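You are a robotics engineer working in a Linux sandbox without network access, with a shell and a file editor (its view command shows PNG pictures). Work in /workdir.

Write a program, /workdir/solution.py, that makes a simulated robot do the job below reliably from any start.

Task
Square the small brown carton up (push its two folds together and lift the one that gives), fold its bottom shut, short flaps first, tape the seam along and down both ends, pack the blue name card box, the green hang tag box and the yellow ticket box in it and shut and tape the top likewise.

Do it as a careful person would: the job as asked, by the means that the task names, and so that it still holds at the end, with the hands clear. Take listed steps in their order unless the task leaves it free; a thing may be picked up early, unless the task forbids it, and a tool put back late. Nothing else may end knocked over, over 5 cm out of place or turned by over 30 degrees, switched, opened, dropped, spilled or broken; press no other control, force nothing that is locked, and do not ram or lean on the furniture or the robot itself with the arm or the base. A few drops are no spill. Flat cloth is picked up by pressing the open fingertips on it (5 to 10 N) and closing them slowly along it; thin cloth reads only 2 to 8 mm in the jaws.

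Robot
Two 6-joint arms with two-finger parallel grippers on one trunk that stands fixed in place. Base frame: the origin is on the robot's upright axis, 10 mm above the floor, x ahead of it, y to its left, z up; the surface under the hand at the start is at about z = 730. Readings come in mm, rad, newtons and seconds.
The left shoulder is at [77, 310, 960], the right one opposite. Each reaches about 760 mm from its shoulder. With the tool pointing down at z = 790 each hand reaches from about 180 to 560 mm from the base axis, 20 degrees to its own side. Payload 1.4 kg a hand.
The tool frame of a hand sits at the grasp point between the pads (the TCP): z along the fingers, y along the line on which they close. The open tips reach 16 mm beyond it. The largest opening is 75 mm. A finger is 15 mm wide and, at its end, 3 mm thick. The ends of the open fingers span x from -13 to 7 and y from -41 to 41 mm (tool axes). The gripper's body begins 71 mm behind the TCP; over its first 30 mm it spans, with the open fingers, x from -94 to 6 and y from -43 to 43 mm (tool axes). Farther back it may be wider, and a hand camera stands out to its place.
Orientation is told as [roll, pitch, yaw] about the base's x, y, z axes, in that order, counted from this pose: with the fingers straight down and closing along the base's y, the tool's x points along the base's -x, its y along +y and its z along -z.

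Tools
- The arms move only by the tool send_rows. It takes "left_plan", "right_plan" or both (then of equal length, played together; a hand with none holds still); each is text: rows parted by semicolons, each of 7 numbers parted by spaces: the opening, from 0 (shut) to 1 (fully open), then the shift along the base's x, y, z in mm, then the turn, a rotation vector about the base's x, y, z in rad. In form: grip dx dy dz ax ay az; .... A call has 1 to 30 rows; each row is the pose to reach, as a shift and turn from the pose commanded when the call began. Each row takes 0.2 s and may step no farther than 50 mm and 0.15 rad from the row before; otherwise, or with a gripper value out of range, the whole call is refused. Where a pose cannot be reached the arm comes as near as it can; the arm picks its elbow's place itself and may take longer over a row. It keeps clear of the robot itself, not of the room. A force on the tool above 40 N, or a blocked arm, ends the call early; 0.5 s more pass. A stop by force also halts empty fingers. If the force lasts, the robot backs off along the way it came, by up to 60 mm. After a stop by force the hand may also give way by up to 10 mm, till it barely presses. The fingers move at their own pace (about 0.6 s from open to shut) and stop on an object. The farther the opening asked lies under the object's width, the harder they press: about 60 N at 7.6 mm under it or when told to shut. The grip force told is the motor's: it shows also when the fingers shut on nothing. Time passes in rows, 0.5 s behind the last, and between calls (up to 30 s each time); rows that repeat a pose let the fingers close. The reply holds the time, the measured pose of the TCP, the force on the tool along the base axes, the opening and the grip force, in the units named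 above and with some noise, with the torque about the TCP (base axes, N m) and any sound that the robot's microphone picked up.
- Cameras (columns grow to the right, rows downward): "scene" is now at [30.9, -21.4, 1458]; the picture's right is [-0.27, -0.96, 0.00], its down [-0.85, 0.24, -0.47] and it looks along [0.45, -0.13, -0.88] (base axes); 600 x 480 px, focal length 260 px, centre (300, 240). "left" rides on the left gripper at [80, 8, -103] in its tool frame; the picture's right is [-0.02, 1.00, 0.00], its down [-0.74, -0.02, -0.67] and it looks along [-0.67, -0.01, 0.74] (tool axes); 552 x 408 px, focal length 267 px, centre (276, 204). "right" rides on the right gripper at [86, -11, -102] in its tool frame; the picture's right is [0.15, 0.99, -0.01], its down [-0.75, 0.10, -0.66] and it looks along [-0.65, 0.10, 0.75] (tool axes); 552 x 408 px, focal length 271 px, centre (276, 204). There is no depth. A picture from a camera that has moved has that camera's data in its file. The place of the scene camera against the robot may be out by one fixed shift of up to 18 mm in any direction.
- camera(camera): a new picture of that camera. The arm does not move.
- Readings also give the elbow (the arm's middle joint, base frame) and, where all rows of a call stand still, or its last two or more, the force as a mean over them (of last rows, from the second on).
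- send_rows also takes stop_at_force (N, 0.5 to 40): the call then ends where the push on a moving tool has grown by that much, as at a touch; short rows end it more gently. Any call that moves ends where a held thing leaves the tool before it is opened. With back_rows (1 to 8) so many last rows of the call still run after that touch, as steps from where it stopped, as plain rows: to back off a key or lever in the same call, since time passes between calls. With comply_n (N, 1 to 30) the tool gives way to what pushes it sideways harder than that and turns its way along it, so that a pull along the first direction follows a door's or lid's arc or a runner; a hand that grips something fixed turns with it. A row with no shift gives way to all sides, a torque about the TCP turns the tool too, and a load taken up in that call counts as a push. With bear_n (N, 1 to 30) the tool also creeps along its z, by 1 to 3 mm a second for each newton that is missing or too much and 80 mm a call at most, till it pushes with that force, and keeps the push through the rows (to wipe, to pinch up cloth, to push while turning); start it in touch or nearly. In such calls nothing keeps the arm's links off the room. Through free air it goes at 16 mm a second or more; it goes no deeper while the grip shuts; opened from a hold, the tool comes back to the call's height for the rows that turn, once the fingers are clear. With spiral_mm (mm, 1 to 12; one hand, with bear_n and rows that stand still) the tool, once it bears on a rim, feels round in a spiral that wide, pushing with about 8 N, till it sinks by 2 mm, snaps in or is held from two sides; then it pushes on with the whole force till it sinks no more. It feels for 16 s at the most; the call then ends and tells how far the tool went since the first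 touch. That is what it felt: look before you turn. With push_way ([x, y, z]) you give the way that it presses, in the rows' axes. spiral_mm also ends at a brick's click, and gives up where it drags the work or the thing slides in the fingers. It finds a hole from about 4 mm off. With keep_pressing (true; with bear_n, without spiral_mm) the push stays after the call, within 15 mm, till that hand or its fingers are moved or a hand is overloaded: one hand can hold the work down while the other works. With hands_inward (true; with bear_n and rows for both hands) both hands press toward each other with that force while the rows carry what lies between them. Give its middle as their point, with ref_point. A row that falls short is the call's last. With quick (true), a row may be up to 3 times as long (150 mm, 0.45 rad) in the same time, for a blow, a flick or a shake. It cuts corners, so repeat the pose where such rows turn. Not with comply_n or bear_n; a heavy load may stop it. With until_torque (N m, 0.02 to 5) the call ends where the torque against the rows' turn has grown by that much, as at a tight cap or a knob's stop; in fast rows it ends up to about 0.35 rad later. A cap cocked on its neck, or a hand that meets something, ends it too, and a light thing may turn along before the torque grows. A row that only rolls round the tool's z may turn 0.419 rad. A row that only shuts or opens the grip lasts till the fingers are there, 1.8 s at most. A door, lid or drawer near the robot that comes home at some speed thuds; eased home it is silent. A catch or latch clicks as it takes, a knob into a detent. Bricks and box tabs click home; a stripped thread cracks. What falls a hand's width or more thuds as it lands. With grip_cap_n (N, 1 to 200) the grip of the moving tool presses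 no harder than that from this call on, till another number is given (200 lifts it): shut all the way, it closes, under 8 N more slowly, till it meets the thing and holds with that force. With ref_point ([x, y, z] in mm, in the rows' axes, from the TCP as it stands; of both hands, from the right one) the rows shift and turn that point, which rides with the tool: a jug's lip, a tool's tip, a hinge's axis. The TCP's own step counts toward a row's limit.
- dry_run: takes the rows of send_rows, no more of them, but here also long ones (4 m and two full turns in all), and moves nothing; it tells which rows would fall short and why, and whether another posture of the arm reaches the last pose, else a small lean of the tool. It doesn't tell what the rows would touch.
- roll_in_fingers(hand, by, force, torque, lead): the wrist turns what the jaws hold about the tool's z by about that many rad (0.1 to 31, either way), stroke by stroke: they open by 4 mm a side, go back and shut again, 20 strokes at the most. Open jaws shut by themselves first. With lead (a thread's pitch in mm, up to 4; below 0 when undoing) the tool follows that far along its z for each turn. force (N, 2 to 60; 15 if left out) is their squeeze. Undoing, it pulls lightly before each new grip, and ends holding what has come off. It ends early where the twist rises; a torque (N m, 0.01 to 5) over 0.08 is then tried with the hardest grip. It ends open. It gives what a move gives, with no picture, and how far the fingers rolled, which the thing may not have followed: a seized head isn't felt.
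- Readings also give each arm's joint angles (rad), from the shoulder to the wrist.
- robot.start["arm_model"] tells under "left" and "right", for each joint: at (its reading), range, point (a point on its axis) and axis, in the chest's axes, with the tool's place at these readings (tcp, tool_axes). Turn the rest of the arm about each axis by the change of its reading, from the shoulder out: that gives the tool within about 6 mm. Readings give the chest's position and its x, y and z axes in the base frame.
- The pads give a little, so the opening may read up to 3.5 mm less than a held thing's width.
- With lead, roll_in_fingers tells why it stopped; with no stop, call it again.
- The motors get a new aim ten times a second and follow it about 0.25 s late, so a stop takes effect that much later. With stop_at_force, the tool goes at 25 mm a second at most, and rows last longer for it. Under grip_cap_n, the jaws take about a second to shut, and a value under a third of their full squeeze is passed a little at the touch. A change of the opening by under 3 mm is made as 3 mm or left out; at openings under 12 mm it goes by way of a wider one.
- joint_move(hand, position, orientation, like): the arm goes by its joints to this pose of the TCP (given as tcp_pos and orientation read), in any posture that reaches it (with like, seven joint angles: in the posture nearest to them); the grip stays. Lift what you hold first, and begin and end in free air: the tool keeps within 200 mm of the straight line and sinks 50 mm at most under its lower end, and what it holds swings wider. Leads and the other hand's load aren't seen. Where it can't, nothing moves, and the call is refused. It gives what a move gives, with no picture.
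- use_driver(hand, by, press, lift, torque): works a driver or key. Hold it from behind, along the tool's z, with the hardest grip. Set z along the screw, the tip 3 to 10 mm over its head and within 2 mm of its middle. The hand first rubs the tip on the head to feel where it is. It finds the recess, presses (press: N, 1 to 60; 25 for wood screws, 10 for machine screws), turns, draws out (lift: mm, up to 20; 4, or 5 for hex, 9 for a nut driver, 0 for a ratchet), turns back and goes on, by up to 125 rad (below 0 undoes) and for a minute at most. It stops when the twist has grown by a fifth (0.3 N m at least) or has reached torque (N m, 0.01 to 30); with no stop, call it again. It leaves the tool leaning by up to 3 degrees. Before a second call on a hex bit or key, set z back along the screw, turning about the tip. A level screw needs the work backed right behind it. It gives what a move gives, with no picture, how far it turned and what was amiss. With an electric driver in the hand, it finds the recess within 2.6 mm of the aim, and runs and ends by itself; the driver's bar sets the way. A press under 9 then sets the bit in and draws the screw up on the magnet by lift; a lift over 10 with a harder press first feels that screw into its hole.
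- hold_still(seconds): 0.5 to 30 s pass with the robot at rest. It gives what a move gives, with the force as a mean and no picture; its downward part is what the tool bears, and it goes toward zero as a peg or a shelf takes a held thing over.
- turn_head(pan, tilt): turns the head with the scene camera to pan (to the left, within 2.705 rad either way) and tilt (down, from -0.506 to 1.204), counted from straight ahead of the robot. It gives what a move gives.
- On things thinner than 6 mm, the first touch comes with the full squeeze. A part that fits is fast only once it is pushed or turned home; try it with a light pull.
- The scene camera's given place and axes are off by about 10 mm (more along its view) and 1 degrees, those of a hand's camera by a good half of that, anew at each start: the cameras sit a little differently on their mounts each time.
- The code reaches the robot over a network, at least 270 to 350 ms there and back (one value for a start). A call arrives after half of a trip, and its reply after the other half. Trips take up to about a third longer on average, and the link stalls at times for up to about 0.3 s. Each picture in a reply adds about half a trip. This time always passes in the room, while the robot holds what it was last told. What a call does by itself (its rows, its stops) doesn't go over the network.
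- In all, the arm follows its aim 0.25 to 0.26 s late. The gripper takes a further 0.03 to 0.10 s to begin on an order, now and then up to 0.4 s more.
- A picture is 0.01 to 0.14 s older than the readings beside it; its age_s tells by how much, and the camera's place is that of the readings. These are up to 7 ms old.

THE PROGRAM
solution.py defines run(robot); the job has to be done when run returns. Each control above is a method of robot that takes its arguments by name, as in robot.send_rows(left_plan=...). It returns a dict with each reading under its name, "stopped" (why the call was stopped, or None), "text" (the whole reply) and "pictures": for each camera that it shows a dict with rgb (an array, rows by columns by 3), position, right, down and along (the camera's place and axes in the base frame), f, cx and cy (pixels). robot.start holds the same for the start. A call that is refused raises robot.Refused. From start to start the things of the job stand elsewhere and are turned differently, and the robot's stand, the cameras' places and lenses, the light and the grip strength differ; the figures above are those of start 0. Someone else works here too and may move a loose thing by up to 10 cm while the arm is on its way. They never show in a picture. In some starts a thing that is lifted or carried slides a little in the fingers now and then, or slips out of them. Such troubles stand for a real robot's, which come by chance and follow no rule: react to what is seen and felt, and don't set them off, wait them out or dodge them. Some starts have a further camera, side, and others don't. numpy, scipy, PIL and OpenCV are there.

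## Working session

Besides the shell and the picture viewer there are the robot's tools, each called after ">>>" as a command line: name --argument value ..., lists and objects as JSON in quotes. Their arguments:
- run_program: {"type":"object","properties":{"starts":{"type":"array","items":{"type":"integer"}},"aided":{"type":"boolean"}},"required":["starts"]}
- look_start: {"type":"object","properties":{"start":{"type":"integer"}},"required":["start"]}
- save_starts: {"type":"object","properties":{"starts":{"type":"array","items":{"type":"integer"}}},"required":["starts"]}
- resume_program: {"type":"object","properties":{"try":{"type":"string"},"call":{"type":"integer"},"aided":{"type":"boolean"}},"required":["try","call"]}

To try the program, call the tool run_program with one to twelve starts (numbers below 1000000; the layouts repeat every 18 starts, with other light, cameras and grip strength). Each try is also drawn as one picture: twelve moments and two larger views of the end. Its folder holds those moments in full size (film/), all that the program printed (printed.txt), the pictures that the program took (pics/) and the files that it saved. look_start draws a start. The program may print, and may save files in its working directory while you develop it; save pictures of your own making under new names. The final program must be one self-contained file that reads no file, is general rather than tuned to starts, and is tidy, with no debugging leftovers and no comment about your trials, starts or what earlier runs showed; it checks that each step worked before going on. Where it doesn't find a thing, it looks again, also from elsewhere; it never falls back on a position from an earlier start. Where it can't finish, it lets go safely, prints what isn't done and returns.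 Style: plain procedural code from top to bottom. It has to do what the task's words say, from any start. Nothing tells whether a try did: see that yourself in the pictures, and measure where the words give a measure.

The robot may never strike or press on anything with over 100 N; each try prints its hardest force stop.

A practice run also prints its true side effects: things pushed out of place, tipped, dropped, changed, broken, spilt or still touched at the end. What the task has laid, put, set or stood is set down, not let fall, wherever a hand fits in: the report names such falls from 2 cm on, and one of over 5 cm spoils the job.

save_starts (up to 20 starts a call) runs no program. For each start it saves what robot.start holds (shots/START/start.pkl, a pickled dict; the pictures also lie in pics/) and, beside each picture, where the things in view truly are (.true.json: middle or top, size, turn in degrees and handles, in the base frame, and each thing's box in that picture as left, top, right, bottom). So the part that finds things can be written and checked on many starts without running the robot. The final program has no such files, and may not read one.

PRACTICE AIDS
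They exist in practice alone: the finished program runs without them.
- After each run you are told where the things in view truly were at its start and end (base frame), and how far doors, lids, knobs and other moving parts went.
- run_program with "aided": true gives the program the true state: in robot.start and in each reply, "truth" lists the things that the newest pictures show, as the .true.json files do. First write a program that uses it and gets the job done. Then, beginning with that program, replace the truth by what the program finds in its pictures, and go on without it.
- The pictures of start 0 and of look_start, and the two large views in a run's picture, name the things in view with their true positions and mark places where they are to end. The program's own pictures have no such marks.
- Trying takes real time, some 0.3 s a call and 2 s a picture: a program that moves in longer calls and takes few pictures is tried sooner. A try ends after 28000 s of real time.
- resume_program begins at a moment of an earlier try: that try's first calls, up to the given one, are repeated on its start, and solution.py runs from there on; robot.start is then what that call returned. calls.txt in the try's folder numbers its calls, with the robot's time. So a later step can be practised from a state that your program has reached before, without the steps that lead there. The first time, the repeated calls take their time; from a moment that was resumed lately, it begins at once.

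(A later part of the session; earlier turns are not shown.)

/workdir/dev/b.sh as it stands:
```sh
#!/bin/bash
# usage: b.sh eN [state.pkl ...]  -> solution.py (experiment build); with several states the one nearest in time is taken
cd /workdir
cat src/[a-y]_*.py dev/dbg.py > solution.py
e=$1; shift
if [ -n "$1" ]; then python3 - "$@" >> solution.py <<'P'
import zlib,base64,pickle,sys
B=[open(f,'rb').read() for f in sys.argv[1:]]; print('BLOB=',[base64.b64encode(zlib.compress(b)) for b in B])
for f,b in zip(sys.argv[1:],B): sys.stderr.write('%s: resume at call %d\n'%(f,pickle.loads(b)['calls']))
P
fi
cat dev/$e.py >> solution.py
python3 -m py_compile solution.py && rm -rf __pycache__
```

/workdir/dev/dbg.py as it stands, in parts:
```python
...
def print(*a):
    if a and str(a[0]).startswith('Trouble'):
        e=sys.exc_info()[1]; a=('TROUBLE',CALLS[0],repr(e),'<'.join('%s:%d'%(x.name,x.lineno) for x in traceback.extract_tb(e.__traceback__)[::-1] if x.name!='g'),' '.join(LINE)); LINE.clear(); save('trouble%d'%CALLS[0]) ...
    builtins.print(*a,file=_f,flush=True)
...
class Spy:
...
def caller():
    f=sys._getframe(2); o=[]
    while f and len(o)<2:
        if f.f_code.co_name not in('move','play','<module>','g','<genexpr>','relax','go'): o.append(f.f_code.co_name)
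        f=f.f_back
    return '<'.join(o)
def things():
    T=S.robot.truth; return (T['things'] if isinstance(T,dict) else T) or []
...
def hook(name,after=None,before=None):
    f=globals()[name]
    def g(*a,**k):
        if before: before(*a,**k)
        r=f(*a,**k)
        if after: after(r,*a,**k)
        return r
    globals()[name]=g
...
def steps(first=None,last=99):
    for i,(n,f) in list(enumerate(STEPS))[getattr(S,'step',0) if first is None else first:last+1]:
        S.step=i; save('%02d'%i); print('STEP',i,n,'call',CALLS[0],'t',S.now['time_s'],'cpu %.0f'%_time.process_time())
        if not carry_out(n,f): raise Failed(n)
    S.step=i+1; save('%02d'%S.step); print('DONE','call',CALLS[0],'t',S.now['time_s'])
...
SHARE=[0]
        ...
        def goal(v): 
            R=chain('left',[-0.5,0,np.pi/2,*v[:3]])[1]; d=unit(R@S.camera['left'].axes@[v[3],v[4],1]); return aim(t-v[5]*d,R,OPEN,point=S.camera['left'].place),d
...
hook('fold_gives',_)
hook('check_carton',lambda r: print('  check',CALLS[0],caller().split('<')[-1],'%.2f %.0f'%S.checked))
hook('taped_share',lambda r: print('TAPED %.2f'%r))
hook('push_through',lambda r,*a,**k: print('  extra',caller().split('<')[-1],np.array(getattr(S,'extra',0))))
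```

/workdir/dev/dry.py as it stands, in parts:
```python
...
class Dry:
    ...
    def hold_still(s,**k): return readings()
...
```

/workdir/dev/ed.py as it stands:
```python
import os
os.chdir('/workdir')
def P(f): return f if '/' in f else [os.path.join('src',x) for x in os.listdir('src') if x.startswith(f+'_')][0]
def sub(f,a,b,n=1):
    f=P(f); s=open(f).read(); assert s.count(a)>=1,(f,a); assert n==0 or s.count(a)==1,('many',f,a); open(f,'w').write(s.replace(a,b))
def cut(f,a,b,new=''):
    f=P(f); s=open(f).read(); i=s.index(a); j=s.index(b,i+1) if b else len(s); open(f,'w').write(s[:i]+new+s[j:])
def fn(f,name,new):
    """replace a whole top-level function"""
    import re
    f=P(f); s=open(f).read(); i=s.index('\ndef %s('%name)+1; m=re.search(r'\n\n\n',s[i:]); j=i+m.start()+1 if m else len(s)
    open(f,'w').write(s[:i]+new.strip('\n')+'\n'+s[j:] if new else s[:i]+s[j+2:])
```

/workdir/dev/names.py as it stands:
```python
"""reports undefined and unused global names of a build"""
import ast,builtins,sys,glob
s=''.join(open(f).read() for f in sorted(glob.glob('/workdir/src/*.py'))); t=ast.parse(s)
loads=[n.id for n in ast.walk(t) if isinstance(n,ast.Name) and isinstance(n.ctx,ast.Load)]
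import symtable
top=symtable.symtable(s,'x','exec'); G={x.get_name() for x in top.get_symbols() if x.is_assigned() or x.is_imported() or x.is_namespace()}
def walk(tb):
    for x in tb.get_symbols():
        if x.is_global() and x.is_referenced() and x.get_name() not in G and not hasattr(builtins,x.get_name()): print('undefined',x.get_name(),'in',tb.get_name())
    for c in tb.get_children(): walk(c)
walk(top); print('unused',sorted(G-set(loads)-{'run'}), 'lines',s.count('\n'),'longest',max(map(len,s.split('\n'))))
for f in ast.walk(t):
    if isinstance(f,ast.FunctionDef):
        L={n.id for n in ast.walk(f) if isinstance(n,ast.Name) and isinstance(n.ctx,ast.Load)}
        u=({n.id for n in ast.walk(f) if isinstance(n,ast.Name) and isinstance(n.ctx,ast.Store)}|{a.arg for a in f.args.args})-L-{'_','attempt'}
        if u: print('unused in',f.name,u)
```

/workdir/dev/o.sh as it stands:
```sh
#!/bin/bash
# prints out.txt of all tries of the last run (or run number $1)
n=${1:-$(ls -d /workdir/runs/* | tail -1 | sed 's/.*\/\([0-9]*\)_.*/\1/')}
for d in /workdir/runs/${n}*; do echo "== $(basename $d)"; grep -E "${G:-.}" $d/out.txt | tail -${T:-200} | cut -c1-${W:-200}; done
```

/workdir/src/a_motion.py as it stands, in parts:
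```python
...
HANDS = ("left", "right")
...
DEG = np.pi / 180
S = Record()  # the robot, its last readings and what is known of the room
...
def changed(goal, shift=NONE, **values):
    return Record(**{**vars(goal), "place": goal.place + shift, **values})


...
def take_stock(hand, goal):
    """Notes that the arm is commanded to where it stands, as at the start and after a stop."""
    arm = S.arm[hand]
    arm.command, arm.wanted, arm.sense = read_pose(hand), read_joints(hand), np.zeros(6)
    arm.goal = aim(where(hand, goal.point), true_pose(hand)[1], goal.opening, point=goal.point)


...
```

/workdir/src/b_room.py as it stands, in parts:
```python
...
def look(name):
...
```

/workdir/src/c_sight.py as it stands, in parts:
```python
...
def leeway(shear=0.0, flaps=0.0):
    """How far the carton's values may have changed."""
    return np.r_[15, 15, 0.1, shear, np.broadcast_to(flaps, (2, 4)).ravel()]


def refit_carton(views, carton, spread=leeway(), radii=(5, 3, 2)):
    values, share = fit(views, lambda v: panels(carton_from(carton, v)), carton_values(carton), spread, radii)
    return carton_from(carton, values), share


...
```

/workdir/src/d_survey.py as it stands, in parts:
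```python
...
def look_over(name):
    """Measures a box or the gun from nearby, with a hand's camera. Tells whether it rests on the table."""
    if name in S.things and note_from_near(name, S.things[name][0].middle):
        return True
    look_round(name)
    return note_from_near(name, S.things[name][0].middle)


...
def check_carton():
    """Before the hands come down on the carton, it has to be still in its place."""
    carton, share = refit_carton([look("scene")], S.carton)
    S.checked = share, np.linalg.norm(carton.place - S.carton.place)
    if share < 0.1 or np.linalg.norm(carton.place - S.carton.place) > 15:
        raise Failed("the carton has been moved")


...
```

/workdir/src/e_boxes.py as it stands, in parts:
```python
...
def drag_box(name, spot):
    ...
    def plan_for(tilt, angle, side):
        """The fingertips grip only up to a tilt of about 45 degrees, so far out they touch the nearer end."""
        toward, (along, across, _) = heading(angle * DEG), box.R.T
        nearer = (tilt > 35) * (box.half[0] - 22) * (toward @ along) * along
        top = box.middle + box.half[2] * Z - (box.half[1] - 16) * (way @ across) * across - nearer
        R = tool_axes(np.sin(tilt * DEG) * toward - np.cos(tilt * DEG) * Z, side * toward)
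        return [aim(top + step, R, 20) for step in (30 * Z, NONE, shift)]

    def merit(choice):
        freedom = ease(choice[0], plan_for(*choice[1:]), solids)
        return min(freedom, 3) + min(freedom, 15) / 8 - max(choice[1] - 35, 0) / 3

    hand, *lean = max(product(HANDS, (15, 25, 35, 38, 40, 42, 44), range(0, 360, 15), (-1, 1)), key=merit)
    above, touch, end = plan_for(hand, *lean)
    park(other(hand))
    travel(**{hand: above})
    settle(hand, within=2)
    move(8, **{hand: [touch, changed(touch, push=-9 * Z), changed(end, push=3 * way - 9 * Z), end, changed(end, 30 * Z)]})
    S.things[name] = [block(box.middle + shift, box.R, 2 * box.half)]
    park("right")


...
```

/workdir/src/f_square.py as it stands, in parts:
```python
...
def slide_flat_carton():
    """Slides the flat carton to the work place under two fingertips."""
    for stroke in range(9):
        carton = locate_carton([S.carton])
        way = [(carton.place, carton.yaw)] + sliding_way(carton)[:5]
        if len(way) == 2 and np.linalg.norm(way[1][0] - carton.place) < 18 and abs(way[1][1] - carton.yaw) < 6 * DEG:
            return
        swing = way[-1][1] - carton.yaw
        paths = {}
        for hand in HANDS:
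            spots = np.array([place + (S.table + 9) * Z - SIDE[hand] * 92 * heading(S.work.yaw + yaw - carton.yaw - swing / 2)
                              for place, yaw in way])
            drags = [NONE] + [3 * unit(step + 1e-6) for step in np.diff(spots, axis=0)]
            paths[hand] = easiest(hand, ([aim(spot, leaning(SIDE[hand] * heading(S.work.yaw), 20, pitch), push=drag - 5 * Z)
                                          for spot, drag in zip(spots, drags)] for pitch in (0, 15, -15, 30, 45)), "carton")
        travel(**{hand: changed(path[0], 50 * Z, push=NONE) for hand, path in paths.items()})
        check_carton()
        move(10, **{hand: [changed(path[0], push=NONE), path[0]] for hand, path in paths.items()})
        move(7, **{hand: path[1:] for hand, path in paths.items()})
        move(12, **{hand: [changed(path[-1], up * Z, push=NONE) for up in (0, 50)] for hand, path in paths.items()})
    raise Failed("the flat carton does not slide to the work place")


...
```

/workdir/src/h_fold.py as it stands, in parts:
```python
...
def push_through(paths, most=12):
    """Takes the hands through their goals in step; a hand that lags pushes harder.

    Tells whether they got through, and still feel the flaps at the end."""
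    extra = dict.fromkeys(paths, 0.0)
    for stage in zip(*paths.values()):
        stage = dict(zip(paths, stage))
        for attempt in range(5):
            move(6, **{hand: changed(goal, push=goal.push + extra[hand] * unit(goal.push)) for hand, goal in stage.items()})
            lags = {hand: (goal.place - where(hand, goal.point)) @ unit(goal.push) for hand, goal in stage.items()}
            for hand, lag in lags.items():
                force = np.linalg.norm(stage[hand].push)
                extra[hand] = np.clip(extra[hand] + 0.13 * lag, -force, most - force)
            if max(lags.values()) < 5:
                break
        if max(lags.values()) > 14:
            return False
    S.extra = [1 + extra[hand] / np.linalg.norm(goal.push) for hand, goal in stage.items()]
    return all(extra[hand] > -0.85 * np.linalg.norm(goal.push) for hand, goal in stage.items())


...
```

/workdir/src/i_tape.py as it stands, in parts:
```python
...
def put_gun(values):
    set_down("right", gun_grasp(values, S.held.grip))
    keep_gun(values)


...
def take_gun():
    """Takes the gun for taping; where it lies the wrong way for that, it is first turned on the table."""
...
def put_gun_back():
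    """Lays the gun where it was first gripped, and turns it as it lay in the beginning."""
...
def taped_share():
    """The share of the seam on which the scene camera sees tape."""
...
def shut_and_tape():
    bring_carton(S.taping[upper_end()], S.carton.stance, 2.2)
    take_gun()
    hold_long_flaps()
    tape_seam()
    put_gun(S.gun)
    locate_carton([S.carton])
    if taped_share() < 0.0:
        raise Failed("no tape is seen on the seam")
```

```bash
cd /workdir && grep -n -A9 "^def leeway" src/c_sight.py; python3 - <<'E'
exec(open('/workdir/dev/ed.py').read())
sub('e','plan_for(hand, *lean)','plan_for(*lean)')
sub('f','for stroke in range(9):','for attempt in range(9):')
sub('h','''    S.extra = [1 + extra[hand] / np.linalg.norm(goal.push) for hand, goal in stage.items()]
''','')
sub('i','taped_share() < 0.0','taped_share() < 0.7')
sub('d','''    carton, share = refit_carton([look("scene")], S.carton)
    S.checked = share, np.linalg.norm(carton.place - S.carton.place)
    if share < 0.1 or''','''    carton, share = refit_carton([look("scene")], S.carton, leeway(shear=0.05))
    if share < 0.12 or''')
sub('dev/dbg.py',"""hook('check_carton',lambda r: print('  check',CALLS[0],caller().split('<')[-1],'%.2f %.0f'%S.checked))""","""hook('check_carton',lambda r: SHARE[0]<0.3 and print('  check',CALLS[0],caller().split('<')[-1],'%.2f'%SHARE[0]))""")
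cut('dev/dbg.py',"hook('push_through',lambda r,*a,**k: print('  extra'",None)
E
python3 dev/s29.py | head -18; cat dev/full.py; cat > dev/e46.py <<'E'
def main(robot):
    steps(S.step,S.step)
E
cat > dev/e47.py <<'E'
def main(robot):
    S.gun_yaw=40*DEG
    take_gun(); put_gun(S.gun); put_gun_back(); look_over('tape gun')
E
dev/b.sh e47 runs/095_start63/state_trouble328.pkl
```

```text
281:def leeway(shear=0.0, flaps=0.0):
282-    """How far the carton's values may have changed."""
283-    return np.r_[15, 15, 0.1, shear, np.broadcast_to(flaps, (2, 4)).ravel()]
284-
285-
286-def refit_carton(views, carton, spread=leeway(), radii=(5, 3, 2)):
287-    values, share = fit(views, lambda v: panels(carton_from(carton, v)), carton_values(carton), spread, radii)
288-    return carton_from(carton, values), share
289-
290-
55 blue name card box [659. 185. 755.]
    left tip [666. 177. 802.] tilt 35 q [-11.  66.  45.  34.  -2.   4.] reach 12 ease 12 to [560. 205. 802.]
    0.2s
55 yellow ticket box [670.  11. 755.]
    left tip [646.  24. 802.] tilt 38 q [-24.  75.  29.  39.  -4.   5.] reach 4 ease 4 to [568. 101. 802.]
    0.2s
65 yellow ticket box [654.  67. 761.]
    left tip [664.  59. 808.] tilt 42 q [-23.  69.  40.  29.   5.  -6.] reach 9 ease 9 to [586. 137. 808.]
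    0.2s
63 blue name card box [619. -73. 758.]
    right tip [617. -73. 805.] tilt 35 q [20. 60. 57. 28.  6. -8.] reach 8 ease 8 to [588.  33. 805.]
    0.2s
68 green hang tag box [664.  32. 766.]
    left tip [661.  14. 813.] tilt 42 q [-27.  71.  35.  32.   8.  -9.] reach 6 ease 5 to [606. 109. 813.]
    0.2s
69 yellow ticket box [ 631. -116.  761.]
    right tip [ 627. -119.  809.] tilt 35 q [ 14.  60.  56.  33.  17. -26.] reach 13 ease 13 to [598. -13. 809.]
    0.2s
def main(robot): steps()runs/095_start63/state_trouble328.pkl: resume at call 328
```

>>> resume_program --try "095_start63" --call 328 --aided true

```text
start 63: the program ran to its end; ended at 1058 s after 68 calls; force stops 0; side effects: none; picture: runs/097_start63/film.png
truly, at the start (base frame, mm): blue name card box middle [612.0, -72.0, 754.0], turned -65.0 degrees; small brown carton inside top [341.0, -234.0, 809.0], turned -93.0 degrees; green hang tag box middle [375.0, -29.0, 754.0], turned -94.0 degrees; yellow ticket box middle [490.0, -11.0, 754.0], turned -97.0 degrees; small brown carton front bottom flap middle [300.0, -232.0, 737.0], turned to 0.0 degrees (shut 90.0, open 0.0); small brown carton left bottom flap middle [306.0, -192.0, 744.0], turned to 0.0 degrees (shut 90.0, open 0.0); small brown carton back bottom flap middle [292.0, -371.0, 746.0], turned to 0.0 degrees (shut 90.0, open 0.0); small brown carton left wall middle [383.0, -196.0, 744.0], turned to 2.0 degrees (shut 90.0, open 0.0); small brown carton back wall middle [373.0, -376.0, 746.0], turned to 178.0 degrees (shut 90.0, open 0.0); small brown carton left top flap middle [460.0, -200.0, 744.0], turned to 0.0 degrees (shut 90.0, open 0.0); small brown carton front top flap middle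 [462.0, -240.0, 737.0], turned to 0.0 degrees (shut 90.0, open 0.0); small brown carton back top flap middle [454.0, -380.0, 746.0], turned to 0.0 degrees (shut 90.0, open 0.0); pink sample pad middle [483.0, 763.0, 751.0], turned -96.0 degrees; purple sample pad middle [564.0, 754.0, 751.0], turned -96.0 degrees; pad rest middle [605.0, 750.0, 742.0], turned -96.0 degrees
truly, at the end (base frame, mm): small brown carton middle [428.0, -71.0, 852.0], turned -3.0 degrees; blue name card box middle [612.0, -71.0, 754.0], turned -65.0 degrees; small brown carton inside top [432.0, 0.0, 892.0], turned -3.0 degrees; green hang tag box middle [390.0, 272.0, 754.0], turned -2.0 degrees; yellow ticket box middle [499.0, 234.0, 754.0], turned -7.0 degrees; red tape gun middle [512.0, -759.0, 764.0], turned 26.0 degrees
truly, parts that move: small brown carton front bottom flap turns from 90 (shut) to 0 (open) degrees: 0 at the start, -4.1 to 90.3 on the way, 47.9 at the end; small brown carton left bottom flap turns from 90 (shut) to 0 (open) degrees: 0 at the start, 0 to 159.1 on the way, 88.6 at the end; small brown carton back bottom flap turns from 90 (shut) to 0 (open) degrees: 0 at the start, -3.9 to 88.7 on the way, 46.3 at the end; small brown carton left wall turns from 90 (shut) to 0 (open) degrees: 2 at the start, 2 to 135 on the way, 87.3 at the end; small brown carton back wall turns from 90 (shut) to 0 (open) degrees: 178 at the start, 45 to 178 on the way, 92.7 at the end; small brown carton left top flap turns from 90 (shut) to 0 (open) degrees: 0 at the start, -0.1 to 0 on the way, -0.1 at the end; small brown carton front top flap turns from 90 (shut) to 0 (open) degrees: 0 at the start, -1 to 2.4 on the way, 0.9 at the end; small brown carton back top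 flap turns from 90 (shut) to 0 (open) degrees: 0 at the start, -0.9 to 2 on the way, -0 at the end
```

```bash
cd /workdir && dev/o.sh; dev/b.sh e46 runs/095_start54/state_09.pkl
```

```text
== 097_start63
  meas 330 r tape ok 0.50 [520 -731] 39 off [-4 -1] -1 t0
SWING_GUN 330
  meas 336 r tape ok 0.54 [501 -709] -6 off [-1 0] -1 t0
  meas 338 r tape ok 0.56 [499 -708] -5 off [-3 1] -0 t0
GUN 346 (-72, 34, -1) 21.8
  meas 351 r tape ok 0.44 [438 -654] 21 off [1 -0] -1 t0
  meas 354 r tape ok 0.49 [431 -656] 21 off [-6 -2] -1 t0
GUN 363 (-52, 12, 1) 21.8
  meas 370 r tape ok 0.49 [435 -652] 21 off [-1 1] -1 t0
  meas 372 r tape ok 0.60 [434 -652] 21 off [-2 1] -1 t0
GUN 380 (-72, 34, -1) 21.8
  meas 388 r tape ok 0.53 [504 -714] -6 off [0 -1] -1 t0
SWING_GUN 388
  meas 396 r tape ok 0.55 [508 -757] 25 off [-4 2] -1 t0runs/095_start54/state_09.pkl: resume at call 572
```

```bash
cd /workdir && cat > dev/e48.py <<'E'
def main(robot):
    S.now=robot.hold_still(seconds=0.5); del S.things['blue name card box']
    for h in HANDS: take_stock(h,changed(S.arm[h].goal,opening=70))
    steps(9,10)
E
dev/b.sh e48 runs/095_start54/state_09.pkl
```

```text
runs/095_start54/state_09.pkl: resume at call 572
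```

>>> resume_program --try "095_start54" --call 582 --aided true

```text
start 54: the program ran to its end; ended at 1516 s after 78 calls; force stops 0; side effects: none; picture: runs/098_start54/film.png
truly, at the start (base frame, mm): small brown carton middle [400.0, -184.0, 732.0], turned -114.0 degrees; blue name card box middle [371.0, 41.0, 749.0], turned -133.0 degrees; small brown carton inside top [364.0, -168.0, 804.0], turned -114.0 degrees; green hang tag box middle [456.0, 264.0, 749.0], turned -3.0 degrees; yellow ticket box middle [503.0, 59.0, 749.0], turned 29.0 degrees; small brown carton left wall middle [416.0, -147.0, 738.0], turned to 2.0 degrees (shut 90.0, open 0.0); small brown carton front bottom flap middle [326.0, -151.0, 732.0], turned to 0.0 degrees (shut 90.0, open 0.0); small brown carton left bottom flap middle [345.0, -116.0, 738.0], turned to 0.0 degrees (shut 90.0, open 0.0); small brown carton back wall middle [345.0, -312.0, 741.0], turned to 178.0 degrees (shut 90.0, open 0.0); small brown carton front top flap middle [475.0, -216.0, 732.0], turned to 0.0 degrees (shut 90.0, open 0.0); small brown carton left top flap middle [487.0, -178.0, 738.0], turned to 0.0 degrees (shut 90.0, open 0.0); small brown carton back bottom flap middle [270.0, -280.0, 741.0], turned to 0.0 degrees (shut 90.0, open 0.0); small brown carton back top flap middle [419.0, -345.0, 741.0], turned to 0.0 degrees (shut 90.0, open 0.0); leaflet middle [718.0, -192.0, 863.0], turned -102.0 degrees; red tape gun middle [551.0, -559.0, 759.0], turned -6.0 degrees
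truly, at the end (base frame, mm): small brown carton middle [486.0, 28.0, 777.0], turned -89.0 degrees; blue name card box middle [454.0, 30.0, 756.0], turned -88.0 degrees; small brown carton inside top [414.0, 27.0, 738.0], turned -89.0 degrees; green hang tag box middle [380.0, 27.0, 756.0], turned -88.0 degrees; small brown carton back top flap middle [342.0, 20.0, 859.0], turned to -1.5 degrees (shut 90.0, open 0.0); small brown carton left top flap middle [412.0, 137.0, 855.0], turned to -1.2 degrees (shut 90.0, open 0.0); small brown carton front top flap middle [486.0, 28.0, 859.0], turned to 0.1 degrees (shut 90.0, open 0.0); small brown carton right top flap middle [416.0, -87.0, 855.0], turned to 0.7 degrees (shut 90.0, open 0.0); small brown carton back wall middle [342.0, 20.0, 777.0], turned to 92.3 degrees (shut 90.0, open 0.0); small brown carton left wall middle [412.0, 136.0, 777.0], turned to 87.7 degrees (shut 90.0, open 0.0); small brown carton right wall middle [416.0, -88.0, 777.0], turned to 87.7 degrees (shut 90.0, open 0.0); small brown carton left bottom flap middle [414.0, 100.0, 736.0], turned to 89.9 degrees (shut 90.0, open 0.0); small brown carton right bottom flap middle [414.0, -52.0, 736.0], turned to 89.9 degrees (shut 90.0, open 0.0); small brown carton front bottom flap middle [450.0, 27.0, 732.0], turned to 90.2 degrees (shut 90.0, open 0.0); red tape gun middle [523.0, -574.0, 759.0], turned 36.0 degrees
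truly, parts that move: small brown carton left wall turns from 90 (shut) to 0 (open) degrees: 2 at the start, 2 to 135 on the way, 87.7 at the end; small brown carton front bottom flap turns from 90 (shut) to 0 (open) degrees: 0 at the start, -4.7 to 90.4 on the way, 90.2 at the end; small brown carton left bottom flap turns from 90 (shut) to 0 (open) degrees: 0 at the start, 0 to 157.2 on the way, 89.9 at the end; small brown carton back wall turns from 90 (shut) to 0 (open) degrees: 178 at the start, 45 to 178 on the way, 92.3 at the end; small brown carton front top flap turns from 90 (shut) to 0 (open) degrees: 0 at the start, -2 to 2.5 on the way, 0.1 at the end; small brown carton left top flap turns from 90 (shut) to 0 (open) degrees: 0 at the start, -2.1 to 0 on the way, -1.2 at the end; small brown carton back bottom flap turns from 90 (shut) to 0 (open) degrees: 0 at the start, -1.8 to 90.4 on the way, 90.2 at the end; small brown carton back top flap turns from 90 (shut) to 0 (open) degrees: 0 at the start, -2.4 to 8 on the way, -1.5 at the end
```

```bash
cd /workdir && dev/o.sh
```

```text
== 098_start54
STEP 9 packing the blue name card box call 573 t 1318.0 cpu 1
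INSPECT [414 27] [270 88 91 88 90 88 -0 0 1 1] | C[488 28 777] y-89 t90 sh=88 b[4 237 47] y76 t0
INSIDE blue name card box False
  meas 585 l blue NO 0.24 [419 252] 168 off [3 -13] 1 t0
  meas 587 l blue NO 0.15 [419 273] 168 off [3 8] 1 t0
  meas 589 l blue NO 0.26 [422 279] 168 off [6 14] 1 t0
SWEEP_BOX 589
  meas 594 l blue ok 0.68 [339 276] 156 off [-3 -0] -1 t0
  meas 596 l blue ok 0.75 [340 277] 156 off [-2 1] -1 t0
TAKE 603 blue True 57.1
INSPECT [420 26] [271 87 91 88 90 88 -0 1 1 2] | C[494 28 777] y-89 t90 sh=88 b[33 1 18] y0 t0
INSIDE blue name card box True
STEP 10 packing the green hang tag box call 622 t 1448.2 cpu 6
  meas 624 l green ok 0.77 [455 264] 178 off [-1 -1] -0 t0
  meas 626 l green ok 0.86 [453 269] 178 off [-3 4] -0 t0
TAKE 633 green True 56.4
INSPECT [413 26] [271 86 91 88 90 88 -1 0 2 3] | C[486 28 777] y-89 t90 sh=88 b[40 2 18] y1 t0 g[-34 1 18] y1 t0
INSIDE green hang tag box True
DONE call 650 t 1515.3
```

```bash
cd /workdir
python3 dev/names.py; dev/b.sh full
```

```text
unused [] lines 2365 longest 136
```

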